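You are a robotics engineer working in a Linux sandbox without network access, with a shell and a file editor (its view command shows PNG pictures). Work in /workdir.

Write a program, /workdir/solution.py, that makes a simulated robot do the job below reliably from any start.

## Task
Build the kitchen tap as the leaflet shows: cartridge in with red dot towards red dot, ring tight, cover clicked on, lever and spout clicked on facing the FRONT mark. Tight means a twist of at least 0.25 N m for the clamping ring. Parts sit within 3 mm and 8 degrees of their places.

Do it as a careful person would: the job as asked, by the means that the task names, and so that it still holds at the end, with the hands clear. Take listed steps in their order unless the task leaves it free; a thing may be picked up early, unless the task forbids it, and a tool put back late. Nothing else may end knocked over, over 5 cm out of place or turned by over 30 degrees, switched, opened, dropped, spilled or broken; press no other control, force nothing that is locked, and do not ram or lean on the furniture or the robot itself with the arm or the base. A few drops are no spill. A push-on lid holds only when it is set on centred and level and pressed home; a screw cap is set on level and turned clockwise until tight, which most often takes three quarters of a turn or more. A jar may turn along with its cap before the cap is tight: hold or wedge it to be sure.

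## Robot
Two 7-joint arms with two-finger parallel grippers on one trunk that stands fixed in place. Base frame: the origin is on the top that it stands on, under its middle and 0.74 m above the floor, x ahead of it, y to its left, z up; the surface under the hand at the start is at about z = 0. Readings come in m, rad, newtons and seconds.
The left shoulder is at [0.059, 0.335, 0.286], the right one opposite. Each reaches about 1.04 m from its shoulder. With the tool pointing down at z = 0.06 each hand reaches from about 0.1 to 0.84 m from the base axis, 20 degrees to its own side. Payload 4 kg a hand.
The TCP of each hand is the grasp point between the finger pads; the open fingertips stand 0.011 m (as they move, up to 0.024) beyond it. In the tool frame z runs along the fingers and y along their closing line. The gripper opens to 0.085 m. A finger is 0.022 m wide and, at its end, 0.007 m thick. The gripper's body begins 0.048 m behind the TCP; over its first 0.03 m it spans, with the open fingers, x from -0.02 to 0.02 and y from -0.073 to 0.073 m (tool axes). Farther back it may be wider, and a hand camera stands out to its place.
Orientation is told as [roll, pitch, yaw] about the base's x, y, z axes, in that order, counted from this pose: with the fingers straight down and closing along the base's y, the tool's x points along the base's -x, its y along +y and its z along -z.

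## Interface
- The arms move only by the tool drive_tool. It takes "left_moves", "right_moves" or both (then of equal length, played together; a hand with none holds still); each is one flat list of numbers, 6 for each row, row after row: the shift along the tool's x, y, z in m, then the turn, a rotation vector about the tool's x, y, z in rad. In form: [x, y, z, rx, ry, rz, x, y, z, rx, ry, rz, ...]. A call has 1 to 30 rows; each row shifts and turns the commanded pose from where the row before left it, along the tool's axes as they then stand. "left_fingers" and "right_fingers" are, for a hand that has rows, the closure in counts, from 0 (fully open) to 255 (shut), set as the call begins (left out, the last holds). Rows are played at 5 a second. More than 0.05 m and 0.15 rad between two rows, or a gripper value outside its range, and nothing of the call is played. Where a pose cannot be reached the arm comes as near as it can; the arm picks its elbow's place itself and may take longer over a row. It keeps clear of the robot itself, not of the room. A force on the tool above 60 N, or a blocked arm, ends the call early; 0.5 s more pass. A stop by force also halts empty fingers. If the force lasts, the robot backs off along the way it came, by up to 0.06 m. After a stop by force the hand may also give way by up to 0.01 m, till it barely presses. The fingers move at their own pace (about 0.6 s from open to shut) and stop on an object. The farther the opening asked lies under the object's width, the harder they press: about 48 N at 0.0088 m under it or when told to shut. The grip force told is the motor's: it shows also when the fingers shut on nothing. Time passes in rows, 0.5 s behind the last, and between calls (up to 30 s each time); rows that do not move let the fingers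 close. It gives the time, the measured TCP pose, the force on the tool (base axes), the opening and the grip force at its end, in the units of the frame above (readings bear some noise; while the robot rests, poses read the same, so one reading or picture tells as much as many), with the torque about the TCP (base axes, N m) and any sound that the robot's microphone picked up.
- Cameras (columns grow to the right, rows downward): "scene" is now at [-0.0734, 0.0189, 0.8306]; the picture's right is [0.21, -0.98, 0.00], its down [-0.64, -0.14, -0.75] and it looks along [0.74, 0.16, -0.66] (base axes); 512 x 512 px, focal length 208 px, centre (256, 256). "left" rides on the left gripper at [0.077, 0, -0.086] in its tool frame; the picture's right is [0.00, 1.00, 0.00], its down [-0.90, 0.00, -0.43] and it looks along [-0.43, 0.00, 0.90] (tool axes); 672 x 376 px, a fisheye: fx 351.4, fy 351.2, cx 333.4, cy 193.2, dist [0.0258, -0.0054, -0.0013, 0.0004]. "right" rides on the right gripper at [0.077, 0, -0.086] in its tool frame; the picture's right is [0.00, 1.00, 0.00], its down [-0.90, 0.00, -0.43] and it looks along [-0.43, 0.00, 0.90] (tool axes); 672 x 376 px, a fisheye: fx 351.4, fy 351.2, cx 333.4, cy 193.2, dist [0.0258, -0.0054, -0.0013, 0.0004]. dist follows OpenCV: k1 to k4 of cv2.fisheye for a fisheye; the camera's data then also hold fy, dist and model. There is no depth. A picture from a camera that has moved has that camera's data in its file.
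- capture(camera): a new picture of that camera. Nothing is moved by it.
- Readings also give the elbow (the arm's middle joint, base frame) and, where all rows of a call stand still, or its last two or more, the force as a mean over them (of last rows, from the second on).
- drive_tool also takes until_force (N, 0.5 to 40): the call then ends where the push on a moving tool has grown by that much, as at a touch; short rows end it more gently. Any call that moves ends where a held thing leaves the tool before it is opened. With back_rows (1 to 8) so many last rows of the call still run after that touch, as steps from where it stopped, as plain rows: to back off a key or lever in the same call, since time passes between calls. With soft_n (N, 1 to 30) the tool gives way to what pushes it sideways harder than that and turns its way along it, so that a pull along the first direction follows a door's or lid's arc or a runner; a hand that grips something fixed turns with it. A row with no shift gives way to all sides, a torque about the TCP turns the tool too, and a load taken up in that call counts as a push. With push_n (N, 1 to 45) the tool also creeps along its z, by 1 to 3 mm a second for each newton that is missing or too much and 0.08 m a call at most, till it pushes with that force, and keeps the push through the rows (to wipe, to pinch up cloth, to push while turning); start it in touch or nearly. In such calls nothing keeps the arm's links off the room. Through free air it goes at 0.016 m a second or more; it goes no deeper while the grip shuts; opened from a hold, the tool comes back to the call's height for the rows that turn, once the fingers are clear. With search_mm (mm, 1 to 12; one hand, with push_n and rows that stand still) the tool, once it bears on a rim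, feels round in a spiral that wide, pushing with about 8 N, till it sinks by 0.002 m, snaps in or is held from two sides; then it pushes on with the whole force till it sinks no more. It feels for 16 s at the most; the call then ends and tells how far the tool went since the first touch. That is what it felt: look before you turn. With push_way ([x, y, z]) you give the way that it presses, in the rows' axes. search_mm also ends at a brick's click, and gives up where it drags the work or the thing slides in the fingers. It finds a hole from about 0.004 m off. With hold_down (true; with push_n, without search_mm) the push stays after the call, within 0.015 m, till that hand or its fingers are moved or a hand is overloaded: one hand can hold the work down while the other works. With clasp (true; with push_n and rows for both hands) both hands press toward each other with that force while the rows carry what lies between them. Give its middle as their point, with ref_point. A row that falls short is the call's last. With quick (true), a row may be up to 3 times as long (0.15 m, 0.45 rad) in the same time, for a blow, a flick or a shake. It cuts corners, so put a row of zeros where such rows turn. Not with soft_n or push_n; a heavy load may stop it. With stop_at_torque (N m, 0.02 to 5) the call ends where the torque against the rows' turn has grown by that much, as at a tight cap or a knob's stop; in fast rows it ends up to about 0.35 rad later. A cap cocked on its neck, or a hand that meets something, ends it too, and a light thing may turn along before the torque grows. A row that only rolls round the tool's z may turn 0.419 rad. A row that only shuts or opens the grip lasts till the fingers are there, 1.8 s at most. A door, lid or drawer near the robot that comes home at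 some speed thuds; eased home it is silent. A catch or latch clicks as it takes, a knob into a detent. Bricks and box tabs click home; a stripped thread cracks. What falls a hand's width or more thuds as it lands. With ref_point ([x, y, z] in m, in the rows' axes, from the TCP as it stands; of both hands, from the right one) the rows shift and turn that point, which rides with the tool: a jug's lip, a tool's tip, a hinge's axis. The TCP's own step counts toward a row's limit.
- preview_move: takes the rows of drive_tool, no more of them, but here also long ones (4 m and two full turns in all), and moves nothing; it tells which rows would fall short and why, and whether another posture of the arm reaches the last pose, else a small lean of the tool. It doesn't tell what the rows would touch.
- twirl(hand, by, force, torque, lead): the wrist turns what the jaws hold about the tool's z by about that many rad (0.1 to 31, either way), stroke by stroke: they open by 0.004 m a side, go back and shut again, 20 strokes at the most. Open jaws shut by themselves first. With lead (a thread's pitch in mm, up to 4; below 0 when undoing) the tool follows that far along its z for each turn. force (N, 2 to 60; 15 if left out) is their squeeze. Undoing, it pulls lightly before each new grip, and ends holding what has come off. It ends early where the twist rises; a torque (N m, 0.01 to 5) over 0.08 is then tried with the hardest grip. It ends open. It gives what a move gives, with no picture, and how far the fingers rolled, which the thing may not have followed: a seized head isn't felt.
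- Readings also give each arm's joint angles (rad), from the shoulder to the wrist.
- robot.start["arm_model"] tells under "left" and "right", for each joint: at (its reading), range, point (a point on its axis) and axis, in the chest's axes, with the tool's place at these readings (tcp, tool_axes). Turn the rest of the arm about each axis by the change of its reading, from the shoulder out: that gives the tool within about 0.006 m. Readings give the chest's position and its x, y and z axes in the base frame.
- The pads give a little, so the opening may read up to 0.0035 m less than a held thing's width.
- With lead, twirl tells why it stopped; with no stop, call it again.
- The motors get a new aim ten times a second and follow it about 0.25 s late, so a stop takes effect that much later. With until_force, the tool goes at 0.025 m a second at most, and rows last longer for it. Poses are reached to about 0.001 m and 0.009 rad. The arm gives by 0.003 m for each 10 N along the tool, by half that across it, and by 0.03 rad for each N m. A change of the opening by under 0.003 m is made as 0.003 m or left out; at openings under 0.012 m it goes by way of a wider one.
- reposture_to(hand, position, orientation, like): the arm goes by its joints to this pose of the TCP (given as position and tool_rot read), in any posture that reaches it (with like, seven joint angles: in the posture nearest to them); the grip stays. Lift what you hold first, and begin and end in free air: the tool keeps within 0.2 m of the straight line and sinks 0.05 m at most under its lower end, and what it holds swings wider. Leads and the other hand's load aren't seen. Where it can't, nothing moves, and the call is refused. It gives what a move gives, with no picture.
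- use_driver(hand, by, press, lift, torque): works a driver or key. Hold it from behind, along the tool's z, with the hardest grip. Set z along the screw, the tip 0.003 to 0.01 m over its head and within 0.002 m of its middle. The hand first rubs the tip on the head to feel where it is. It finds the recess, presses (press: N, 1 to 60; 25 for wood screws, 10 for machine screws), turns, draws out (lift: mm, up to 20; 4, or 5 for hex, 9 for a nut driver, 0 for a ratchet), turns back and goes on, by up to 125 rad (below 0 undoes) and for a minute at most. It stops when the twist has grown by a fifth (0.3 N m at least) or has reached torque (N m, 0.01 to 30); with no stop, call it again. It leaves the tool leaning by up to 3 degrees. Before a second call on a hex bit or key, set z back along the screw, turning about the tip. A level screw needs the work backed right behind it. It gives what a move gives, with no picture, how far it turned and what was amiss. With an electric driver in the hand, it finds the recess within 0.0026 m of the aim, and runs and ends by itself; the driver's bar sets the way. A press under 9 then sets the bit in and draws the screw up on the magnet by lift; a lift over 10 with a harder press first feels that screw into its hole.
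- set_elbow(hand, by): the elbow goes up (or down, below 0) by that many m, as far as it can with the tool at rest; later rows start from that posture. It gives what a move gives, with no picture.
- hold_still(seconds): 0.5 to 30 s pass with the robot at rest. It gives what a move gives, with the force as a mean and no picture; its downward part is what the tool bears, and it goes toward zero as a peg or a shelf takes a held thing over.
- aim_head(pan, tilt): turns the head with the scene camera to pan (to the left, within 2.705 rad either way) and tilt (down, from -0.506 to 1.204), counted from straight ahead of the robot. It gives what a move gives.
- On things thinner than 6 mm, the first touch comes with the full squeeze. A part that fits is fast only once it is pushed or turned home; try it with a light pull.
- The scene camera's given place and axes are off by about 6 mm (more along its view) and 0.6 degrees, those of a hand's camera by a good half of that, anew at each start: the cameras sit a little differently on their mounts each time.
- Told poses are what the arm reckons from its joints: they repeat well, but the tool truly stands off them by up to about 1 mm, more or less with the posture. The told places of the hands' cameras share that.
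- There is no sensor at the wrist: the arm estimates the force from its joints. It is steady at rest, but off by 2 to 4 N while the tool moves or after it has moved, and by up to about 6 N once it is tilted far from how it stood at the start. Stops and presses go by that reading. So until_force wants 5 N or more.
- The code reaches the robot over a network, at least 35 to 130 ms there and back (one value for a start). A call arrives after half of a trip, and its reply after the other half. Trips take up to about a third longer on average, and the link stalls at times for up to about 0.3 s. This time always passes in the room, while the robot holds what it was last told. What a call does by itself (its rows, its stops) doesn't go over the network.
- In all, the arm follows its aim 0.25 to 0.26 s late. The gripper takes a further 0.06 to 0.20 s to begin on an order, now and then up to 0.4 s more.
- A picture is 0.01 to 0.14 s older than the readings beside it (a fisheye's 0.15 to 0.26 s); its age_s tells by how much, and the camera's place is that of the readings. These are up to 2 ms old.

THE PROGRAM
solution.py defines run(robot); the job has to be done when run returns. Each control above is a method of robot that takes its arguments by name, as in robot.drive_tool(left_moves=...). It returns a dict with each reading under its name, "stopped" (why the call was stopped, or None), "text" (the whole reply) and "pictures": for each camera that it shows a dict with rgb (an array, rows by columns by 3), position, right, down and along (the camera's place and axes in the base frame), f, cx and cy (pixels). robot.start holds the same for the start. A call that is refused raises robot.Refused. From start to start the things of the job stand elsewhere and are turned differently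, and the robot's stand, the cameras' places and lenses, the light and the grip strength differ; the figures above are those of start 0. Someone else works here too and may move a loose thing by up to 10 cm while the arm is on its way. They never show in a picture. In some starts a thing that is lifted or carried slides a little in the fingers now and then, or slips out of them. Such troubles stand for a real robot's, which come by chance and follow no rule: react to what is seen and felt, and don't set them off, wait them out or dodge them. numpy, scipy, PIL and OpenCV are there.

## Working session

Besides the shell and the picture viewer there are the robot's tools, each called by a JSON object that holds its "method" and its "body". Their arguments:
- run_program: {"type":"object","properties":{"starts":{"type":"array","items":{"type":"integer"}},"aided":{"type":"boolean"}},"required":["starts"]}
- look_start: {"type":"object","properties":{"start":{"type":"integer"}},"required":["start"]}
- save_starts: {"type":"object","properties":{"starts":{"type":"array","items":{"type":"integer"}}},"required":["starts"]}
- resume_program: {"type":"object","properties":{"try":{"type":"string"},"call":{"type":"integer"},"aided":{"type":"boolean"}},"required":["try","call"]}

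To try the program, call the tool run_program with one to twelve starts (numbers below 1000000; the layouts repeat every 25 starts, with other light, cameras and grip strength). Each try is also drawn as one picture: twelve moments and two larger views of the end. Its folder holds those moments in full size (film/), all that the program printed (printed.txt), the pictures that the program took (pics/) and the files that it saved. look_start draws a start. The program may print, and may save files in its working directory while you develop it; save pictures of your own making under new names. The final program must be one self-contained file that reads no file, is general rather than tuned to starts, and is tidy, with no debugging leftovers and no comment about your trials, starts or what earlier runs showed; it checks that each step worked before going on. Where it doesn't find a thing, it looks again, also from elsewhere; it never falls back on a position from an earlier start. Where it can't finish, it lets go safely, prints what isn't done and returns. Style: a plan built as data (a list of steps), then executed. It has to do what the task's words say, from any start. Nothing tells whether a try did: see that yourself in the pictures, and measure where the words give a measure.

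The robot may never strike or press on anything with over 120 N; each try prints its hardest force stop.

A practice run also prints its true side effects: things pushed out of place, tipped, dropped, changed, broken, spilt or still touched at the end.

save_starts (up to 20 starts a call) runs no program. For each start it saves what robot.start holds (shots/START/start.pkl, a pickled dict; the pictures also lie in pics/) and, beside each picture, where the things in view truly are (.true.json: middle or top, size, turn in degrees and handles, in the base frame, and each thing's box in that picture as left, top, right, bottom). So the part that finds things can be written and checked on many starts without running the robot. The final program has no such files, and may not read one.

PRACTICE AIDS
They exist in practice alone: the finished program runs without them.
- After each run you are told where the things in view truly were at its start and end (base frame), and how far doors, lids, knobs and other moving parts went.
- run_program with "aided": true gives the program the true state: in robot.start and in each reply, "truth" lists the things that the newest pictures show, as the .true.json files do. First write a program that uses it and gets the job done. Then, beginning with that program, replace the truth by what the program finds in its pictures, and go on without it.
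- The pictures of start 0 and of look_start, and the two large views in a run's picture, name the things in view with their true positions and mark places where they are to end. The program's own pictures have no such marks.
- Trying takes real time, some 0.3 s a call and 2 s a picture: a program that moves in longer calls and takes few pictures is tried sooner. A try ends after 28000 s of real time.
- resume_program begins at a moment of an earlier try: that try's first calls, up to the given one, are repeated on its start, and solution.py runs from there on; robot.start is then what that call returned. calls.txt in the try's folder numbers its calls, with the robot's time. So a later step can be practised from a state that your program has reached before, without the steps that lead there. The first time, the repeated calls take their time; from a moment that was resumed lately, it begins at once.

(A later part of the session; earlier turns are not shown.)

```bash
cd /workdir/dev; cat build.sh log.py drops.py ed.py; cat dry.py; ls /workdir /workdir/runs 2>/dev/null | head -60
```

```text
#!/bin/bash
# build.sh [extra dev files...] -> /workdir/solution.py
cd /workdir/dev; cat src/*.py "$@" > /workdir/solution.py; python -c "import ast;ast.parse(open('/workdir/solution.py').read())"


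# ---- dev logging
import pickle, time, traceback
_LOG=[]; _F=[None]; _T0=time.process_time(); _AID=[False]; _TRUE={}
_NAMES={'cartridge':'tap cartridge','clamping ring':'clamping ring','cover':'tap cover','lever':'tap lever','spout':'tap spout','slab':'tap slab'}
def _t(): return f"[{_F[0].link.readings['t']:.0f}s c{_F[0].link.calls}]"
def _p(P): return f"({P[0,3]*1e3:.1f},{P[1,3]*1e3:.1f},{P[2,3]*1e3:.1f}) y{heading(P)/DEG:.1f} t{tilt(P)/DEG:.1f}"
def _w(P): v=twist(P); return '['+' '.join(f'{x:.1f}' for x in np.r_[v[:3]/MM,v[3:]/DEG])+']'
def _note(*a): _LOG.append(('text',' '.join(map(str,(_t(),*a)))))
def _wrap(cls,name,after=None,before=None):
    f=getattr(cls,name)
    def g(self,*a,**k):
        s=before(self,*a,**k) if before else None
        r=f(self,*a,**k)
        if after: after(self,r,s,*a,**k)
        return r
    setattr(cls,name,g)
Link.calls=0
def _call(self,r,s,control,**k):
    self.calls+=1
    if r['stopped'] or 'heard' in r['text']: _note('  !',control,str(r['stopped'])[:110],[l for l in r['text'].splitlines() if 'heard' in l])
_wrap(Link,'call',_call)
def _picture(self,camera):
    r=self.robot.capture(camera=camera); self.calls+=1
    for x in r.get('truth') or []: _TRUE[x['name']]=x
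    return r['pictures'][camera]
Link.picture=_picture
def _look(self,v,s):
    h=self.hand
    _LOG.append(('view',dict(call=self.link.calls,side=h.side,pic=v.picture,tool=h.pose,gap=h.gap,mount=h.camera.mount.copy(),balance=h.camera.balance.copy(),
        load=h.load and (h.load.part.name,h.load.hold.copy()),places={t.name:self.bench.body(t).pose for t in self.bench.places},truth=dict(_TRUE),by=traceback.extract_stack()[-4].name+'/'+traceback.extract_stack()[-3].name)))
_wrap(Lookout,'look',_look)
_wrap(Bench,'candidates',lambda self,r,s,thing,views,*a,**k:_note('cand',thing.name,*a[3:],f'{time.process_time()-s:.1f}s',*[f'{sp:.2f} {_p(b.pose)}' for sp,b in r[:2]]),lambda *a,**k:time.process_time())
_wrap(Lookout,'learn_camera',lambda self,r,s:_note('camera',self.hand.side,_w(self.hand.camera.mount),'slab',_p(self.bench.places[slab])))
_wrap(Fitter,'take',lambda self,r,s,part,holds:_note('took',part.name,self.hand.side,f'gap {self.hand.gap*1e3:.1f} lean {tilt(self.hand.pose@TOOL_DOWN)/DEG:.0f} hover-fit',_w(inverse(s)@self.bench.places[part]),len(holds),'holds'),lambda self,part,holds:self.bench.places[part])
def _hold(self,r,s,view):
    h=self.hand; _note('hold',_w(h.load.hold@inverse(s)),f'support {self.bench.sight([view],h.load.part).edge_support(h.held):.2f}')
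_wrap(Fitter,'check_hold',_hold,lambda self,view:self.hand.load.hold)
_wrap(Fitter,'aim',lambda self,r,s,**k:_note('  seat',_w(inverse(s)@self.bench.seat(self.hand.load.part)),f'h {self.held_height()*1e3:.1f}'),lambda self,**k:self.bench.seat(self.hand.load.part))
_wrap(Fitter,'remeasure_hold',lambda self,r,s,view:_note('remeasured',_w(self.hand.load.hold@inverse(s)),f'own support {self.bench.sight([view],self.hand.load.part).edge_support(self.hand.held):.2f}'),lambda self,view:self.hand.load.hold)
_wrap(Lookout,'side_view',lambda self,r,s:_note('side view',r is not None))
def _bear(self,r,s,force,seconds=1,**k):
    f=_F[0]; off=_w(inverse(f.bench.seat(self.load.part)@turn(Z,self.load.swivel))@self.held.pose) if self.load else f'tips {(self.pose[2,3]-finger_reach(self.gap))*1e3:.1f}'
    _note('  bear',force,*k,self.reading('ft_force'),off)
_wrap(Hand,'bear_down',_bear)
_wrap(Fitter,'insert',lambda self,r,s,part:_note('entered',part.name,_w(inverse(self.bench.seat(part)@turn(Z,self.hand.load.swivel))@self.hand.held.pose),f'swivel {self.hand.load.swivel/DEG:.0f}',self.hand.reading('ft_force')))
_wrap(Lookout,'examine',lambda self,r,s,part,guess:r and apart(self.bench.seat(part),self.bench.places[part])[0]<.05 and _note('seen',part.name,_w(inverse(self.bench.seat(part))@self.bench.places[part])))
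_wrap(Fitter,'turn_over',None,lambda self,part:print(_t(),'turn over',part.name,_p(self.bench.places[part])))
_wrap(Fitter,'recover',None,lambda self,s:s and (print(_t()),_note('SETBACK',s)))
_wrap(Hand,'roll_to',lambda self,r,s,a:_note('  roll',s.round(2),'->',self.joints.round(2)),lambda self,a:self.joints)
_wrap(Fitter,'__init__',lambda self,r,s,robot:_F.__setitem__(0,self))
_run=run
def run(robot):
    try: _run(robot)
    finally:
        print(_t(),f'cpu {time.process_time()-_T0:.0f}s')
        open('log.txt','w').write('\n'.join(x for k,x in _LOG if k=='text')+'\n')
        pickle.dump([x for k,x in _LOG if k=='view'],open('views.pkl','wb'))

# ---- dev: lets each part fall once, to rehearse the recovery
_DROP=[cartridge,ring,cover,lever,spout]; _lift=Fitter.lift; _RNG=[None]
def _lift2(self):
    _lift(self); h=self.hand; part=h.load.part
    if part not in _DROP: return
    _DROP.remove(part)
    if _RNG[0] is None: _RNG[0]=np.random.default_rng(int(abs(self.hands[0].camera.mount[0,3])*1e9))
    rng=_RNG[0]; home=h.pose
    for k in range(30):
        P=shift(*rng.normal(0,.015,2),rng.random()*.07)@home@turn(unit(np.r_[rng.normal(size=2),0]),rng.random()*(.9 if k<20 else .1))
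        if clearance(along_poses(between(home,P,5),h.hull()),self.obstacles()).min()>.012 and h.postures([home,P],self.obstacles()): break
    else: P=home
    h.slide(P); load,h.load=h.load,None; h.fingers(load.width+.012); h.fingers(0); h.slide(home); h.load=load
    print(_t(),'let fall',part.name)
    h.settle()
Fitter.lift=_lift2
def _ex(self,r,s,part,guess):
    x=_TRUE.get(_NAMES[part.name]); _note('  examine',part.name,r,'middle',(self.bench.body(part).middle*1e3).round() if r else '','true',x and (x['centre'],x['yaw'],x['tilt']))
_wrap(Lookout,'examine',_ex)
def sub(name,old,new):
    import glob
    p=glob.glob(f'/workdir/dev/src/{name}*.py')[0] if not name.endswith('.py') else '/workdir/dev/'+name
    s=open(p).read(); assert s.count(old)==1,(name,s.count(old),old[:60]); open(p,'w').write(s.replace(old,new))
def block(name,first,nxt,new):
    import glob
    p=glob.glob(f'/workdir/dev/src/{name}*.py')[0]; s=open(p).read(); assert s.count(first)==1,(first,s.count(first))
    a=s.index(first); b=s.index(nxt,a+1) if nxt else len(s); open(p,'w').write(s[:a]+new+s[b:])
# offline stand-in: kinematics + oracle vision, to test planning.  usage: dry.py layouts [drop part] [seeds]
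exec(open('/workdir/dev/lib.py').read())
import traceback,copy
np.seterr(all='ignore')
def true_world(n):
    t=layout(n); W={}
    W[slab]=shift(t['tap slab']['centre'][:2],0)@turn(Z,t['tap slab']['yaw']*DEG)
    for b in BOARDS: W[b]=shift(t[b.name]['centre'][:2],0)@turn(Z,t[b.name]['yaw']*DEG)
    x=t['tap leaflet']; W[leaflet]=shift(x['centre'][:2],0)@turn(Z,x['yaw']*DEG)@shift(0,.0005,0)
    for p in PARTS: W[p]=tpose(t,NAMES[p.name])
    W[spout]=W[spout_board]@spout.holder
    x=t['tap cartridge']
    if x['tilt']>10:
        W[cartridge]=pickle.load(open('/workdir/tmp/lying.pkl','rb'))[n%25]
    return W
class Fake:
    class Refused(Exception): pass
    def __init__(s,n,drop=None,seed=0):
        s.start=pickle.load(open(f'/workdir/shots/{n}/start.pkl','rb')); s.r=dict(s.start); s.W=true_world(n); s.held={}; s.calls=0; s.warn=[]
        s.arm={k:Arm(s.start,k) for k in('left','right')}; s.drop=drop; s.rng=np.random.default_rng(seed); s.fast=set(); s.dropped=None
    def pose(s,h): return frame(s.r[h+'_position'],Rotation.from_euler('xyz',s.r[h+'_tool_rot']).as_matrix())@TOOL_DOWN
    def put(s,h,P,q):
        s.r[h+'_position']=P[:3,3].copy(); s.r[h+'_tool_rot']=Rotation.from_matrix((P@TOOL_DOWN)[:3,:3]).as_euler('xyz'); s.r[h+'_joint angles']=np.array(q)
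        if h in s.held: s.W[s.held[h][0]]=P@s.held[h][1]
    def reply(s,stopped=None,text=''):
        s.calls+=1; s.r=dict(s.r,stopped=stopped,text=text,t=s.r['t']+3); return s.r
    def bodies(s,*wo): return {t:t.shape.at(P) for t,P in s.W.items() if t not in wo}
    def check(s,h,P,what):
        part=s.held.get(h,(None,))[0]; pts=carry(P,np.vstack([finger_points(round(s.r[h+'_finger_gap']+.002,4),.01),WRIST.skin(.03)]))
        for t,b in list(s.bodies(part).items())+[(None,TABLE)]:
            d=b.nearness(pts,.003).min()
            if d<-.0007 and not(t in PARTS and t.clicks and d>-.004): s.note(f'HIT hand {what} {t and t.name} {d*1e3:.0f}')
            if part is not None:
                d=b.nearness(part.shape.at(P@s.held[h][1]).skin(.006),.003).min()
                near=apart(P@s.held[h][1],s.W[slab]@part.seat@np.eye(4))[0]<.04 or t is part.board
                if d<-.003 and not near: s.note(f'HIT {part.name} {what} {t and t.name} {d*1e3:.0f}')
    def note(s,x):
        x+=' in '+'/'.join([f.name for f in traceback.extract_stack() if f.filename.endswith(('60_lookout.py','70_fitter.py'))][-2:])
        if x not in s.warn: s.warn.append(x)
    def reposture_to(s,hand,position,orientation,like):
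        P=frame(position,Rotation.from_euler('xyz',orientation).as_matrix())@TOOL_DOWN
        for T in s.arm[hand].forward(np.linspace(s.r[hand+'_joint angles'],like,8))[0][1:-1]: s.check(hand,T,'reposture')
        s.put(hand,P,like); s.check(hand,P,'reposture')
        if hand in s.held and s.held[hand][0] is s.drop: s.fall(hand)
        return s.reply()
    def fall(s,h):
        part,_=s.held.pop(h); s.drop=None; s.r[h+'_finger_gap']=0.; a=s.W[part][:3,3]; b=true_world_cache[part][:3,3]
        for _ in range(1000):
            up=part.ups[s.rng.integers(len(part.ups))]
            if (part is lever or part is spout) and up[2]==1 or part.is_round and up[0]==1 and s.rng.random()<.8: continue
            f=s.rng.random(); xy=(a*f+b*(1-f))[:2]+s.rng.normal(0,.04,2)
            for floor in(0,BOARD_TOP,SLAB_TOP):
                P=laid(part,up,np.r_[xy,floor],s.rng.random()*6.28); sk=part.shape.at(P).skin(.004); O=[TABLE,*s.bodies(part).values()]
                if clearance(sk,O)>-.0008 and clearance(np.r_[part.shape.at(P).middle[:2],floor][None],O)<.0015:
                    s.W[part]=P; s.dropped=f'{part.name} up{np.round(up,1)} {pstr(P)}'; return
    def drive_tool(s,left_moves=None,right_moves=None,left_fingers=None,right_fingers=None,push_n=None,**k):
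        h='left' if left_moves else 'right'; rows=np.reshape(left_moves or right_moves,(-1,6)); f=left_fingers if left_moves else right_fingers
        P=s.pose(h); A=s.arm[h]; q=np.array(s.r[h+'_joint angles']); text=''
        if f is not None:
            gap=.085*(1-f/255)
            if h in s.held and gap>s.r[h+'_finger_gap']+.002:
                part,_=s.held.pop(h)
                if part is lever and tilt(s.W[part])<.1 and s.W[part][2,3]<.016:
                    s.W[part]=laid(part,part.ups[1],np.r_[part.shape.at(s.W[part]).middle[:2],BOARD_TOP],heading(s.W[part]))
            elif gap<s.r[h+'_finger_gap']:
                for part in PARTS:
                    L=carry(inverse(P),part.shape.at(s.W[part]).skin(.002)); tip=finger_reach(.03)
                    L=L[(abs(L[:,0])<.011)&(L[:,2]<tip)&(L[:,2]>tip-.037)&(abs(L[:,1])<s.r[h+'_finger_gap']/2)]
                    if len(L) and np.ptp(L[:,1])>gap and part not in s.fast: gap=np.ptp(L[:,1]); s.held[h]=(part,inverse(P)@s.W[part]); break
            s.r[h+'_finger_gap']=gap
        for row in rows:
            if not row.any(): continue
            P0=P; P=P@untwist(row); goal=A.forward(q[None])[0][0]@untwist(row)
            for _ in range(3):
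                F=A.forward(np.vstack([q,q+np.eye(7)*1e-4]))[0]; J=np.array([twist(inverse(F[0])@G) for G in F[1:]]).T/1e-4
                q=q+np.linalg.pinv(J,1e-3)@twist(inverse(F[0])@goal)
            if (q<A.low).any() or (q>A.high).any(): s.note(f'LIMIT {h} joint {np.flatnonzero((q<A.low)|(q>A.high))+1}')
            s.put(h,P,q); s.check(h,P,'slide')
        s.r[h+'_ft_force']=np.array([0,0,push_n or 0.])
        if push_n and push_n>15:
            for part in PARTS:
                seat=s.W[slab]@part.seat; off=(inverse(seat)@s.W[part])[:3,3]
                if part not in s.fast and np.hypot(*off[:2])<.002 and off[2]<part.entry:
                    if h in s.held: s.put(h,shift(0,0,-off[2])@P,q)
                    else: s.W[part]=shift(0,0,-off[2])@s.W[part]
                    if part.clicks: text='heard: snap'; s.fast.add(part)
                    elif push_n>25: s.fast.add(part)
        return s.reply(text=text)
    def twirl(s,**k): s.W[ring]=s.W[slab]@ring.seat; s.fast.add(ring); return s.reply('torque asked for')
    def hold_still(s,**k): return s.reply()
    def aim_head(s,**k): return s.reply()
    def capture(s,camera):
        p=dict(s.start['pictures'][camera]); p['rgb']=np.zeros((8,8,3))
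        if camera!='scene': p['position']=carry(s.pose(camera),(.077,0,-.086))
        return {'pictures':{camera:p}}
R=[None]
def truth_for(body):
    if body.known is BOARD.known: return min((R[0].W[b] for b in BOARDS),key=lambda P:apart(P,body.pose)[0])
    for t,P in R[0].W.items():
        if t.shape.known is body.known: return P
def _fit(self,body,give,pivot=None,reaches=None):
    P=truth_for(body)
    t=[t for t in R[0].W if t.shape.known is body.known]
    if t and t[0].is_round: P=min((P@turn(Z,a) for a in [heading(inverse(P)@body.pose)]),key=lambda Q:apart(Q,body.pose)[1])
    return body.at(P) if apart(P,body.pose)[0]<.012 else body
def _support(self,body):
    if body.known is PEGS.known: return float(apart(body.pose,R[0].W[spout_board])[0]<.01)
    return .5*(apart(truth_for(body),body.pose)[0]<.002)
def _cand(self,thing,views,centre,half,cell=0,leaning=False):
    Ps=[R[0].W[b] for b in BOARDS] if thing is any_board else [R[0].W[thing]]
    Ps=sorted(Ps,key=lambda P:np.linalg.norm(P[:2,3]-centre[:2]))
    return [(.5,thing.shape.at(P)) for P in Ps if np.abs(thing.shape.at(P).middle-centre)[:2].max()<half]
Sight.fit=_fit; Sight.support=Sight.edge_support=_support; Bench.candidates=_cand; calibrate=lambda *a:True; balance_colours=lambda *a:None
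_aim=Fitter.aim
def aim(self,in_doubt=False):
    _aim(self,in_doubt or (SIDE and self.held_height()<.05))
Fitter.aim=aim
_side=Lookout.side_view
def side(self):
    h=self.hand; v=_side(self); _took.append('side:'+('none' if v is None else f'{np.degrees(np.arcsin(abs(unit((v.eye-h.held.middle)*(1,1,0))@h.pose[:3,0]))):.0f}')); return v
Lookout.side_view=side
import os; SIDE=bool(os.environ.get('SIDE'))
FULL=list(PLAN); PRE=[]
_ts=Fitter.take_stock
def ts(self):
    _ts(self)
    for p in PRE: self.bench.places[p]=self.bench.seat(p); self.bench.fitted.append(p)
Fitter.take_stock=ts
_took=[]
_take=Fitter.take
def take(self,part,holds): _take(self,part,holds); _took.append(f'{part.name[:3]}:{self.hand.side[0]}{tilt(self.hand.pose@TOOL_DOWN)/DEG:.0f}')
Fitter.take=take
def dry(n,drop=None,seed=0):
    global true_world_cache
    R[0]=f=Fake(n,drop,seed+100*n); true_world_cache=dict(f.W); _took.clear(); t=time.process_time(); out=[]
    globals()['print']=lambda *a:out.append(' '.join(map(str,a)))
    try:
        if drop is not None:
            k=PARTS.index(drop); PLAN[:]=FULL[k:k+1]
            for p in PARTS[:k]: f.W[p]=f.W[slab]@p.seat; f.fast.add(p)
            PRE[:]=PARTS[:k]; f.fast|=set(PARTS[k+1:])
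        run(f)
    except Exception: out.append(traceback.format_exc())
    del globals()['print']
    bad=[o for o in out if not o.startswith('Done')]; bad=[f'{o} x{bad.count(o)}' for o in dict.fromkeys(bad) if not o.startswith('NOT')]+[o for o in bad if o.startswith('NOT')][:1]
    print(n,seed,'OK ' if len(f.fast)==5 else 'FAIL',f'{f.calls}c {time.process_time()-t:.0f}s',' '.join(_took),f.dropped or '',*['\n     '+b for b in bad+f.warn],flush=True)
if __name__=='__main__':
    for n in eval(sys.argv[1]):
        for seed in range(int(sys.argv[3]) if len(sys.argv)>3 else 1): dry(n,eval(sys.argv[2]) if len(sys.argv)>2 else None,seed)
/workdir:
dev
pics
runs
shots
solution.py
start0
tmp

/workdir/runs:
003_start6
004_start1
005_start16
007_start1
008_start41
009_start41
010_start16
010_start41
011_start41
012_start41
013_start41
014_start66
015_start116
015_start66
015_start91
016_start16
017_start25
017_start28
017_start31
017_start32
017_start35
017_start48
018_start41
019_start41
020_start26
020_start27
021_start26
021_start27
021_start30
021_start34
022_start51
022_start52
022_start55
022_start59
023_start52
024_start52
025_start52
026_start52
027_start52
028_start41
028_start54
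028_start57
028_start73
028_start75
028_start81
029_start103
029_start108
029_start122
029_start41
```

```bash
cd /workdir/dev; cat lib.py stats.py mkresume.py why.py
```

```text
import sys,glob,pickle,json,time; sys.path.insert(0,'/workdir/dev')
for _f in sorted(glob.glob('/workdir/dev/src/*.py')): exec(compile(open(_f).read(),_f,'exec'))
from mont import mont
np.set_printoptions(precision=2,suppress=True,linewidth=170)
def overlay(view,bodies,centre=None,half=60,scale=4,others=True,spacing=3):
    im=np.asarray(view.picture['rgb'])
    if centre is None: x0=y0=0; crop=im
    else:
        u=view.project(np.asarray(centre,float)); x0=int(np.clip(u[0]-half,0,im.shape[1]-2*half)); y0=int(np.clip(u[1]-half,0,im.shape[0]-2*half)); crop=im[y0:y0+2*half,x0:x0+2*half]
    out=cv2.resize(np.ascontiguousarray(crop),None,fx=scale,fy=scale,interpolation=cv2.INTER_CUBIC)
    for k,b in enumerate(bodies):
        L=Sight([view],[o for o in bodies if o is not b] if others else []).outline(view,b,spacing)
        for p in view.project(L[:,:3]):
            cv2.circle(out,(int(((p[0]-x0+.5)*scale-.5)*16),int(((p[1]-y0+.5)*scale-.5)*16)),int(16*max(.6,scale/4)),[(0,255,0),(255,0,255),(0,255,255),(255,0,0)][k%4],-1,cv2.LINE_AA,4)
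    return out
def tpose(t,name):
    x=t[name]; c=np.array(x['centre']); a=x['yaw']*DEG; P=shift(c)@turn(Z,a)
    off={'tap slab':(0,0,-.047),'tap cartridge':(0,0,-.0335),'clamping ring':(0,0,-.007),'tap cover':(0,0,-.009),'tap lever':(0,.0385,-.0115),'tap spout':(0,.062,-.072)}.get(name)
    if off is None: off=(0,0,-c[2])
    if name in('tap spout','tap lever'): P=P@turn(X,x['tilt']*DEG)
    return P@shift(off)
def pstr(P): 
    return f"({P[0,3]*1e3:.1f},{P[1,3]*1e3:.1f},{P[2,3]*1e3:.1f}) yaw {heading(P)/DEG:.1f} tilt {tilt(P)/DEG:.1f}"
def layout(n): return {x['name']:x for x in json.load(open(f'/workdir/shots/{n%25}/pics/000_scene.true.json'))['things']}
def load17(n,h):
    S=pickle.load(open(f'/workdir/runs/017_start{n}/shots.pkl','rb')); m,b,P=pickle.load(open('/workdir/tmp/cal17.pkl','rb'))[n,h]
    cam=Camera(m,b,True); V={}
    for s in S:
        if s['cam']==h: V.setdefault(s['tag'],[]).append(View(s['pic'],cam,[gripper(s['gap']).at(s['tool'])]))
    return V,P
NAMES={'cartridge':'tap cartridge','clamping ring':'clamping ring','cover':'tap cover','lever':'tap lever','spout':'tap spout','slab':'tap slab'}
THING={t.name:t for t in PARTS+[slab,leaflet]+BOARDS}
def run_dir(r): return sorted(glob.glob(f'/workdir/runs/{r}*'))[0]
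def views_of(r):
    out=pickle.load(open(run_dir(r)+'/views.pkl','rb'))
    for d in out: d['view']=View(d['pic'],Camera(d['mount'],d['balance'],True),[gripper(d['gap']).at(d['tool'])])
    return out
def bench_of(d):
    b=Bench(); b.places={THING[k]:v for k,v in d['places'].items()}; return b
def w6(P): v=twist(P); return '['+' '.join(f'{x:5.1f}' for x in np.r_[v[:3]/MM,v[3:]/DEG])+']'
def tagged(r):
    out={}; tag='stock'
    for d in pickle.load(open(run_dir(r)+'/views.pkl','rb')):
        if 'tag' in d: tag=d['tag']; continue
        d['view']=View(d['pic'],Camera(d['mount'],d['balance'],True),[gripper(d['gap']).at(d['tool'])]); out.setdefault(tag,[]).append(d)
    return out
def scored(sight,view,body,centre=None,half=110,scale=3):
    centre=body.middle if centre is None else centre
    im=np.asarray(view.picture['rgb']); u=view.project(np.asarray(centre,float)); x0=int(np.clip(u[0]-half,0,im.shape[1]-2*half)); y0=int(np.clip(u[1]-half,0,im.shape[0]-2*half))
    out=cv2.resize(np.ascontiguousarray(im[y0:y0+2*half,x0:x0+2*half]),None,fx=scale,fy=scale,interpolation=cv2.INTER_CUBIC)
    L=sight.outline(view,body)
    if len(L):
        _,o,c=view.trace(L,2); s=c*np.exp(-(o/1.1)**2)
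        for p,v in zip(view.project(L[:,:3]),s): cv2.circle(out,(int(((p[0]-x0+.5)*scale-.5)*16),int(((p[1]-y0+.5)*scale-.5)*16)),20,(0,255,0) if v>.35 else (0,0,255),-1,cv2.LINE_AA,4)
    return out
import re,glob,sys
for f in sorted(sum([glob.glob(f'/workdir/runs/{p}*/log.txt') for p in sys.argv[1:]],[])):
    part='';ev=[];snap=[];last=None;lines=open(f).read().splitlines()
    for i,l in enumerate(lines):
        m=re.search(r'took (\w+)',l)
        if m: part=m.group(1)[:3]; ev.append(part)
        m=re.search(r'\] (hold|remeasured) \[(.*?)\]',l)
        if m:
            v=[float(x) for x in m.group(2).split()]
            if max(map(abs,v[:3]))>1.2 or abs(v[4])>1.5: ev[-1]+=f'({m.group(1)[0]} x{v[0]} z{v[2]} r{v[4]})'
        if 'slipped' in l: ev[-1]+='(DROP)'
        elif 'SETBACK' in l and ev and not ev[-1].endswith('!'): ev[-1]+='!'
        if 'search_mm' in l: ev[-1]+='s'
        if 'snap' in l: snap.append(part+re.search(r'bear (\d+)',lines[i+1]).group(1) if 'bear' in lines[i+1] else part+'?')
    print(f.split('/')[-2],' '.join(ev),'| snaps',*snap)
# mkresume.py run call first_step [extra.py]: builds solution.py that carries on from a logged state
exec(open('/workdir/dev/lib.py').read())
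import base64,os
r,call,k=sys.argv[1],int(sys.argv[2]),int(sys.argv[3])
V=[d for d in pickle.load(open(run_dir(r)+'/views.pkl','rb')) if d['call']<=call]
A=pickle.load(open(run_dir(r)+'/views.pkl','rb'))
cams={d['side']:(d['mount'].tolist(),d['balance'].tolist()) for d in A}
nxt=[d for d in A if d['call']>call][:1] or V[-1:]
places={**{k:v.tolist() for k,v in V[-1]['places'].items()}}
am=pickle.load(open('/workdir/shots/0/start.pkl','rb'))['arm_model']
st=dict(cams=cams,places=places,side=V[-1]['side'],am=json.loads(json.dumps(am,default=lambda a:np.asarray(a).tolist())),k=k)
open('/workdir/dev/_resume.py','w').write(f'''
_S={st!r}
def _stock(self):
    T={{t.name:t for t in PARTS+[slab,leaflet]+BOARDS}}
    self.bench.places={{T[k]:np.array(v) for k,v in _S['places'].items()}}
    for p in PARTS[:_S['k']]: self.bench.fitted.append(p); self.bench.places[p]=self.bench.seat(p)
    for h in self.hands:
        h.camera.mount=np.array(_S['cams'][h.side][0]); h.camera.balance=np.float32(_S['cams'][h.side][1]); h.camera.calibrated=True
        if h.side==_S['side']: self.hand=h
Fitter.take_stock=_stock
del PLAN[:_S['k']]
del PLAN[{int(os.environ.get("STEPS",5))}:]
_run2=run
class _R:
    def __init__(s,robot):
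        s.robot=robot; r=robot.hold_still(seconds=.5)
        s.start=dict(r,arm_model=_S['am'],pictures={{c:robot.capture(camera=c)['pictures'][c] for c in('left','right')}})
    def __getattr__(s,n): return getattr(s.robot,n)
def run(robot): _run2(_R(robot))
''')
os.system('/workdir/dev/build.sh log.py _resume.py '+' '.join(sys.argv[4:]))
# why.py part layouts seed: draws the dropped state and tells why holds fail
import sys; A=sys.argv[1:]; sys.argv=['x']
exec(open('/workdir/dev/dry.py').read().replace("if __name__=='__main__':","if 0:"))
from collections import Counter
part=eval(A[0]); ims=[]
class Stop(Exception): pass
def to(self,p):
    pose=self.bench.places[p]; im=np.full((450,450,3),255,np.uint8); c=pose[:2,3]
    for t in self.bench.places:
        sk=self.bench.body(t).skin(.003 if t in PARTS else .005); sk=sk[np.argsort(sk[:,2])]
        for x,y,z in sk:
            cv2.circle(im,(int(225-(y-c[1])*1e3),int(225-(x-c[0])*1e3)),2,(255,0,0) if t is p else (0,int(min(255,z*1800)),int(max(0,255-z*3000))),-1)
    ims.append(im)
    for hand in self.hands:
        for rank,ups in enumerate(p.stands):
            C=Counter()
            for grip in p.handles:
                tool,pointing=pose@grip.tool,grip.tool[:3,2]; up=min(ups,key=pointing.dot)
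                leans=np.arccos(np.clip([-tool[2,2],-up@pointing],-1,1)); askew=2*(abs(tool[2,1])>.65 or abs(up@grip.tool[:3,1])>(.15 if up@pose[2,:3]<.9 else .5))
                if leans.max()>p.most_lean or askew>1 or least_fall(p,grip,up)>.008: continue
                ob=self.bench.obstacles(p); way=[tool@shift(0,0,-b) for b in np.linspace(standoff(p,grip),0,6)]; lifted=shift(0,0,HOVER)@tool
                bad=[t.name for t in self.bench.things(p) if not has_room([tool,lifted]+way,[grip.width+.01],[t.room.at(self.bench.places[t]) if t.room else self.bench.body(t)])]
                if not has_room([tool],[grip.width],[TABLE]): bad=['table']
                if bad: C['+'.join(bad)]+=1
                elif not hand.postures([way[0],tool,lifted],ob): C['posture']+=1
                elif not self.hold_at(hand,p,pose,grip): C['self']+=1
                else:
                    r=list(itertools.islice(self.rests(hand,p,grip,up,pose[:3,3]),30)); C[('no rest' if not r else 'ok' if any(self.leads_on(p,x,p.stands[:rank]) for x in r) else 'no lead')+str(np.round(leans/DEG))]+=1
            sys.stdout.write(f'  {hand.side} rank {rank} {dict(C)}\n')
    raise Stop
_to=Fitter.turn_over
def tt(self,p):
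    if R[0].dropped:
        R[0].k=getattr(R[0],'k',0)+1
        if R[0].k>int(A[2] if len(A)>2 else 0): to(self,p)
    _to(self,p)
Fitter.turn_over=tt
traceback.format_exc=lambda:''
for n,s in eval(A[1]): dry(n,part,s)
mont(ims,3)
```

```bash
cd /workdir/dev; cp -r src src_030; ./build.sh log.py; wc -l ../solution.py
```

```text
2150 ../solution.py
```

{"method": "run_program", "body": {"starts": [200,202,204,206,207,209,210,212,213,215,217,219], "aided": false}}

```text
start 200: the program ran to its end; ended at 1028 s after 498 calls; force stops 0; side effects: none; picture: runs/031_start200/film.png
truly, at the start (base frame, m): tap slab middle [0.54, 0.008, 0.047], turned 6.0 degrees; tap cartridge middle [0.568, -0.271, 0.052], turned 80.0 degrees; clamping ring middle [0.586, -0.174, 0.016], turned -144.0 degrees; tap cover middle [0.477, -0.212, 0.018], turned 80.0 degrees; tap lever middle [0.496, 0.161, 0.011], turned 26.0 degrees; tap spout middle [0.505, 0.335, 0.08], turned 90.0 degrees; tap leaflet middle [0.249, -0.058, 0.133], turned 88.0 degrees; valve parts board middle [0.521, -0.22, 0.009], turned 80.0 degrees; spout parts board middle [0.51, 0.29, 0.018], turned 90.0 degrees
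truly, at the end (base frame, m): tap slab middle [0.54, 0.008, 0.047], turned 6.0 degrees; tap cover middle [0.59, 0.034, 0.095], turned 86.0 degrees; tap lever middle [0.593, -0.004, 0.121], turned 6.0 degrees; tap spout middle [0.497, -0.038, 0.116], turned 7.0 degrees
Done: cartridge in, red dot towards red dot
Done: clamping ring tight
Done: cover clicked on
Done: lever clicked on, facing FRONT
Done: spout clicked in, facing FRONT
[1028s c498] cpu 191s

start 202: the program ran to its end; ended at 1080 s after 532 calls; force stops 0; side effects: none; picture: runs/031_start202/film.png
truly, at the start (base frame, m): tap slab middle [0.492, -0.009, 0.047], turned 36.0 degrees; tap cartridge middle [0.277, -0.248, 0.052], turned 41.0 degrees; clamping ring middle [0.34, -0.193, 0.016], turned 41.0 degrees; tap cover middle [0.254, -0.143, 0.018], turned 61.0 degrees; tap lever middle [0.615, 0.189, 0.029], turned 50.0 degrees; tap spout middle [0.681, 0.251, 0.08], turned 50.0 degrees; tap leaflet middle [0.315, 0.225, 0.133], turned 44.0 degrees; spout parts board middle [0.656, 0.213, 0.018], turned 50.0 degrees; valve parts board middle [0.272, -0.179, 0.009], turned 41.0 degrees
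truly, at the end (base frame, m): tap slab middle [0.492, -0.009, 0.047], turned 36.0 degrees; tap cover middle [0.522, 0.037, 0.095], turned 97.0 degrees; tap lever middle [0.545, 0.006, 0.121], turned 36.0 degrees; tap spout middle [0.478, -0.072, 0.116], turned 36.0 degrees; tap leaflet middle [0.315, 0.225, 0.133], turned 44.0 degrees
Done: cartridge in, red dot towards red dot
Done: clamping ring tight
Setback: the cover is no longer where it was
[599s c279]
Done: cover clicked on
Done: lever clicked on, facing FRONT
Done: spout clicked in, facing FRONT
[1080s c532] cpu 199s

start 204: the program ran to its end; ended at 1041 s after 506 calls; force stops 0; side effects: none; picture: runs/031_start204/film.png
truly, at the start (base frame, m): tap slab middle [0.5, -0.008, 0.047], turned 64.0 degrees; tap cartridge middle [0.285, -0.215, 0.052], turned -58.0 degrees; clamping ring middle [0.355, -0.171, 0.016], turned -137.0 degrees; tap cover middle [0.256, -0.125, 0.018], turned 33.0 degrees; tap lever middle [0.593, 0.178, 0.029], turned 45.0 degrees; tap spout middle [0.665, 0.233, 0.08], turned 45.0 degrees; tap leaflet middle [0.272, 0.192, 0.133], turned 45.0 degrees; valve parts board middle [0.28, -0.163, 0.009], turned 33.0 degrees; spout parts board middle [0.636, 0.198, 0.018], turned 45.0 degrees
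truly, at the end (base frame, m): tap slab middle [0.5, -0.008, 0.047], turned 64.0 degrees; tap cover middle [0.505, 0.048, 0.095], turned 8.0 degrees; tap lever middle [0.54, 0.031, 0.121], turned 64.0 degrees; tap spout middle [0.517, -0.07, 0.116], turned 64.0 degrees
Done: cartridge in, red dot towards red dot
Done: clamping ring tight
Done: cover clicked on
Done: lever clicked on, facing FRONT
Done: spout clicked in, facing FRONT
[1041s c506] cpu 185s

start 206: the program ran to its end; ended at 1829 s after 970 calls; force stops 0; side effects: none; picture: runs/031_start206/film.png
truly, at the start (base frame, m): tap slab middle [0.441, 0.07, 0.047], turned 133.0 degrees; tap cartridge middle [0.224, -0.129, 0.035], turned -4.0 degrees; clamping ring middle [0.29, -0.131, 0.016], turned -164.0 degrees; tap cover middle [0.213, -0.09, 0.018], turned 47.0 degrees; tap lever middle [0.581, 0.231, 0.029], turned 52.0 degrees; tap spout middle [0.646, 0.295, 0.08], turned 52.0 degrees; tap leaflet middle [0.287, 0.284, 0.133], turned 45.0 degrees; valve parts board middle [0.246, -0.123, 0.009], turned 47.0 degrees; spout parts board middle [0.622, 0.257, 0.018], turned 52.0 degrees
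truly, at the end (base frame, m): tap slab middle [0.441, 0.07, 0.047], turned 133.0 degrees; tap cover middle [0.391, 0.095, 0.095], turned -1.0 degrees; tap lever middle [0.419, 0.121, 0.121], turned 134.0 degrees; tap spout middle [0.504, 0.064, 0.116], turned 134.0 degrees; tap leaflet middle [0.287, 0.284, 0.133], turned 45.0 degrees
[206s c70] turn over cartridge (234.2,-159.2,24.5) y-55.5 t72.8
Setback: there is no place to set the cartridge down
[240s c88]
[281s c110] turn over cartridge (233.9,-159.5,24.4) y-38.5 t73.2
Setback: there is no place to set the cartridge down
[317s c128]
[358s c150] turn over cartridge (233.5,-159.1,24.4) y-38.3 t72.9
Setback: there is no place to set the cartridge down
[392s c168]
[433s c190] turn over cartridge (229.4,-162.3,24.9) y-120.0 t74.7
Done: cartridge in, red dot towards red dot
Setback: the clamping ring slipped out of the fingers
[661s c316]
Done: clamping ring tight
Done: cover clicked on
Setback: the lever slipped out of the fingers
[1129s c562]
[1176s c580] turn over lever (566.5,231.5,22.7) y81.4 t92.0
[1245s c624] turn over lever (622.3,215.9,22.3) y-7.4 t89.2
[1329s c667] turn over lever (668.1,178.3,20.3) y-178.7 t88.8
Done: lever clicked on, facing FRONT
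Done: spout clicked in, facing FRONT
[1829s c915] cpu 333s

start 207: the program ran to its end; ended at 1114 s after 542 calls; force stops 0; side effects: none; picture: runs/031_start207/film.png
truly, at the start (base frame, m): tap slab middle [0.419, 0.071, 0.047], turned -133.0 degrees; tap cartridge middle [0.268, -0.178, 0.052], turned 47.0 degrees; clamping ring middle [0.325, -0.117, 0.016], turned 47.0 degrees; tap cover middle [0.223, -0.08, 0.018], turned 47.0 degrees; tap lever middle [0.558, 0.193, 0.015], turned 64.0 degrees; tap spout middle [0.629, 0.269, 0.08], turned 45.0 degrees; tap leaflet middle [0.27, 0.272, 0.133], turned 40.0 degrees; spout parts board middle [0.601, 0.233, 0.018], turned 45.0 degrees; valve parts board middle [0.256, -0.11, 0.009], turned 47.0 degrees
truly, at the end (base frame, m): tap slab middle [0.419, 0.071, 0.047], turned -133.0 degrees; tap cover middle [0.398, 0.019, 0.095], turned 4.0 degrees; tap lever middle [0.37, 0.046, 0.121], turned -133.0 degrees; tap spout middle [0.42, 0.135, 0.116], turned -133.0 degrees; tap leaflet middle [0.27, 0.272, 0.133], turned 40.0 degrees
Done: cartridge in, red dot towards red dot
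Done: clamping ring tight
Done: cover clicked on
[681s c339] turn over lever (521.9,210.3,11.1) y64.1 t11.2
Done: lever clicked on, facing FRONT
Done: spout clicked in, facing FRONT
[1114s c542] cpu 215s

start 209: the program ran to its end; ended at 1203 s after 554 calls; force stops 0; side effects: none; picture: runs/031_start209/film.png
truly, at the start (base frame, m): tap slab middle [0.523, -0.01, 0.047], turned 132.0 degrees; tap cartridge middle [0.292, -0.234, 0.052], turned 52.0 degrees; clamping ring middle [0.345, -0.168, 0.016], turned 52.0 degrees; tap cover middle [0.251, -0.129, 0.018], turned -47.0 degrees; tap lever middle [0.624, 0.208, 0.029], turned 40.0 degrees; tap spout middle [0.7, 0.258, 0.08], turned 40.0 degrees; tap leaflet middle [0.299, 0.237, 0.133], turned 46.0 degrees; valve parts board middle [0.275, -0.167, 0.009], turned 52.0 degrees; spout parts board middle [0.669, 0.225, 0.018], turned 40.0 degrees
truly, at the end (base frame, m): tap slab middle [0.523, -0.01, 0.047], turned 132.0 degrees; tap cover middle [0.474, 0.016, 0.095], turned -96.0 degrees; tap lever middle [0.503, 0.041, 0.121], turned 131.0 degrees; tap spout middle [0.587, -0.017, 0.116], turned 132.0 degrees; tap leaflet middle [0.299, 0.237, 0.133], turned 46.0 degrees
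Done: cartridge in, red dot towards red dot
Setback: the fingers missed the clamping ring
[396s c155]
Done: clamping ring tight
Done: cover clicked on
Done: lever clicked on, facing FRONT
Done: spout clicked in, facing FRONT
[1203s c554] cpu 250s

start 210: the program ran to its end; ended at 1157 s after 545 calls; force stops 0; side effects: none; picture: runs/031_start210/film.png
truly, at the start (base frame, m): tap slab middle [0.421, 0.0, 0.047], turned 43.0 degrees; tap cartridge middle [0.228, -0.206, 0.052], turned 38.0 degrees; clamping ring middle [0.293, -0.165, 0.016], turned -62.0 degrees; tap cover middle [0.199, -0.102, 0.018], turned 38.0 degrees; tap lever middle [0.478, 0.199, 0.015], turned -178.0 degrees; tap spout middle [0.594, 0.233, 0.08], turned 45.0 degrees; spout parts board middle [0.566, 0.198, 0.018], turned 45.0 degrees; tap leaflet middle [0.2, 0.198, 0.133], turned 47.0 degrees; valve parts board middle [0.226, -0.137, 0.009], turned 38.0 degrees
truly, at the end (base frame, m): tap slab middle [0.421, 0.0, 0.047], turned 43.0 degrees; tap cover middle [0.445, 0.05, 0.095], turned -9.0 degrees; tap lever middle [0.472, 0.022, 0.121], turned 43.0 degrees; tap spout middle [0.413, -0.065, 0.116], turned 41.0 degrees
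Done: cartridge in, red dot towards red dot
Setback: the clamping ring slipped out of the fingers
[387s c160]
Done: clamping ring tight
Done: cover clicked on
Done: lever clicked on, facing FRONT
Done: spout clicked in, facing FRONT
[1157s c545] cpu 226s

start 212: the program ran to its end; ended at 973 s after 493 calls; force stops 0; side effects: none; picture: runs/031_start212/film.png
truly, at the start (base frame, m): tap slab middle [0.472, 0.066, 0.047], turned -51.0 degrees; tap cartridge middle [0.279, -0.241, 0.052], turned 34.0 degrees; clamping ring middle [0.348, -0.194, 0.016], turned 34.0 degrees; tap cover middle [0.249, -0.153, 0.018], turned 166.0 degrees; tap lever middle [0.593, 0.178, 0.029], turned 45.0 degrees; tap spout middle [0.665, 0.233, 0.08], turned 45.0 degrees; tap leaflet middle [0.299, 0.224, 0.133], turned 47.0 degrees; valve parts board middle [0.283, -0.172, 0.009], turned 34.0 degrees
truly, at the end (base frame, m): tap slab middle [0.472, 0.066, 0.047], turned -51.0 degrees; tap cover middle [0.52, 0.038, 0.095], turned 114.0 degrees; tap lever middle [0.49, 0.014, 0.121], turned -51.0 degrees; tap spout middle [0.409, 0.077, 0.116], turned -51.0 degrees; tap leaflet middle [0.299, 0.224, 0.133], turned 47.0 degrees
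Done: cartridge in, red dot towards red dot
Done: clamping ring tight
Done: cover clicked on
Done: lever clicked on, facing FRONT
Done: spout clicked in, facing FRONT
[973s c493] cpu 170s

start 213: the program ran to its end; ended at 1055 s after 502 calls; force stops 0; side effects: none; picture: runs/031_start213/film.png
truly, at the start (base frame, m): tap slab middle [0.484, 0.001, 0.047], turned 33.0 degrees; tap cartridge middle [0.306, -0.21, 0.052], turned 45.0 degrees; clamping ring middle [0.366, -0.151, 0.016], turned 45.0 degrees; tap cover middle [0.272, -0.129, 0.018], turned 22.0 degrees; tap lever middle [0.599, 0.182, 0.029], turned 44.0 degrees; tap spout middle [0.672, 0.236, 0.08], turned 44.0 degrees; tap leaflet middle [0.359, 0.289, 0.133], turned 39.0 degrees; valve parts board middle [0.297, -0.141, 0.009], turned 45.0 degrees; spout parts board middle [0.643, 0.201, 0.018], turned 44.0 degrees
truly, at the end (base frame, m): tap slab middle [0.484, 0.001, 0.047], turned 34.0 degrees; tap cover middle [0.517, 0.046, 0.095], turned -8.0 degrees; tap lever middle [0.539, 0.015, 0.121], turned 36.0 degrees; tap spout middle [0.467, -0.061, 0.116], turned 33.0 degrees; tap leaflet middle [0.359, 0.289, 0.133], turned 39.0 degrees
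Done: cartridge in, red dot towards red dot
Done: clamping ring tight
Done: cover clicked on
Done: lever clicked on, facing FRONT
Done: spout clicked in, facing FRONT
[1055s c502] cpu 197s

start 215: the program ran to its end; ended at 1379 s after 645 calls; force stops 0; side effects: none; picture: runs/031_start215/film.png
truly, at the start (base frame, m): tap slab middle [0.514, 0.029, 0.047], turned -38.0 degrees; tap cartridge middle [0.332, -0.214, 0.052], turned 52.0 degrees; clamping ring middle [0.384, -0.147, 0.016], turned 52.0 degrees; tap cover middle [0.287, -0.109, 0.018], turned 48.0 degrees; tap lever middle [0.611, 0.189, 0.029], turned 49.0 degrees; tap spout middle [0.679, 0.25, 0.08], turned 49.0 degrees; tap leaflet middle [0.312, 0.245, 0.133], turned 46.0 degrees; valve parts board middle [0.315, -0.147, 0.009], turned 52.0 degrees; spout parts board middle [0.653, 0.213, 0.018], turned 50.0 degrees
truly, at the end (base frame, m): tap slab middle [0.514, 0.029, 0.047], turned -38.0 degrees; tap cover middle [0.567, 0.013, 0.095], turned 9.0 degrees; tap lever middle [0.543, -0.017, 0.121], turned -38.0 degrees; tap spout middle [0.447, 0.028, 0.116], turned -41.0 degrees; tap leaflet middle [0.312, 0.245, 0.133], turned 46.0 degrees
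Done: cartridge in, red dot towards red dot
Done: clamping ring tight
Setback: the cover slipped out of the fingers
[613s c287]
Done: cover clicked on
Done: lever clicked on, facing FRONT
Setback: the spout slipped out of the fingers
[936s c460]
Setback: the spout slipped out of the fingers
[1014s c493]
[1108s c515] turn over spout (616.4,300.2,30.1) y83.9 t94.3
Done: spout clicked in, facing FRONT
[1378s c643] cpu 297s

start 217: the program ran to its end; ended at 1158 s after 555 calls; force stops 0; side effects: none; picture: runs/031_start217/film.png
truly, at the start (base frame, m): tap slab middle [0.483, 0.006, 0.047], turned -37.0 degrees; tap cartridge middle [0.292, -0.228, 0.052], turned 37.0 degrees; clamping ring middle [0.357, -0.202, 0.016], turned 83.0 degrees; tap cover middle [0.266, -0.122, 0.018], turned 37.0 degrees; tap lever middle [0.578, 0.146, 0.015], turned -1.0 degrees; tap spout middle [0.641, 0.216, 0.08], turned 49.0 degrees; tap leaflet middle [0.296, 0.233, 0.133], turned 44.0 degrees; spout parts board middle [0.616, 0.178, 0.018], turned 49.0 degrees; valve parts board middle [0.293, -0.158, 0.009], turned 37.0 degrees
truly, at the end (base frame, m): tap slab middle [0.483, 0.006, 0.047], turned -37.0 degrees; tap cover middle [0.536, -0.01, 0.095], turned 1.0 degrees; tap lever middle [0.513, -0.04, 0.121], turned -37.0 degrees; tap spout middle [0.419, 0.002, 0.116], turned -38.0 degrees; tap leaflet middle [0.296, 0.233, 0.133], turned 44.0 degrees
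Done: cartridge in, red dot towards red dot
Done: clamping ring tight
Done: cover clicked on
[806s c360] turn over lever (579.9,185.4,12.0) y-1.5 t12.4
Done: lever clicked on, facing FRONT
Done: spout clicked in, facing FRONT
[1158s c555] cpu 220s

start 219: the program ran to its end; ended at 987 s after 496 calls; force stops 0; side effects: none; picture: runs/031_start219/film.png
truly, at the start (base frame, m): tap slab middle [0.504, -0.033, 0.047], turned -64.0 degrees; tap cartridge middle [0.275, -0.234, 0.052], turned 40.0 degrees; clamping ring middle [0.34, -0.181, 0.016], turned 40.0 degrees; tap cover middle [0.247, -0.152, 0.018], turned -151.0 degrees; tap lever middle [0.601, 0.194, 0.029], turned 38.0 degrees; tap spout middle [0.679, 0.24, 0.08], turned 38.0 degrees; tap leaflet middle [0.267, 0.206, 0.133], turned 42.0 degrees; valve parts board middle [0.272, -0.165, 0.009], turned 40.0 degrees; spout parts board middle [0.647, 0.209, 0.018], turned 38.0 degrees
truly, at the end (base frame, m): tap slab middle [0.504, -0.033, 0.047], turned -64.0 degrees; tap cartridge middle [0.544, -0.07, 0.087], turned -63.0 degrees; tap cover middle [0.545, -0.071, 0.095], turned 175.0 degrees; tap lever middle [0.51, -0.088, 0.121], turned -63.0 degrees; tap spout middle [0.445, -0.009, 0.116], turned -64.0 degrees; tap leaflet middle [0.267, 0.206, 0.133], turned 42.0 degrees
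Done: cartridge in, red dot towards red dot
Done: clamping ring tight
Done: cover clicked on
Done: lever clicked on, facing FRONT
Done: spout clicked in, facing FRONT
[987s c496] cpu 178s
```

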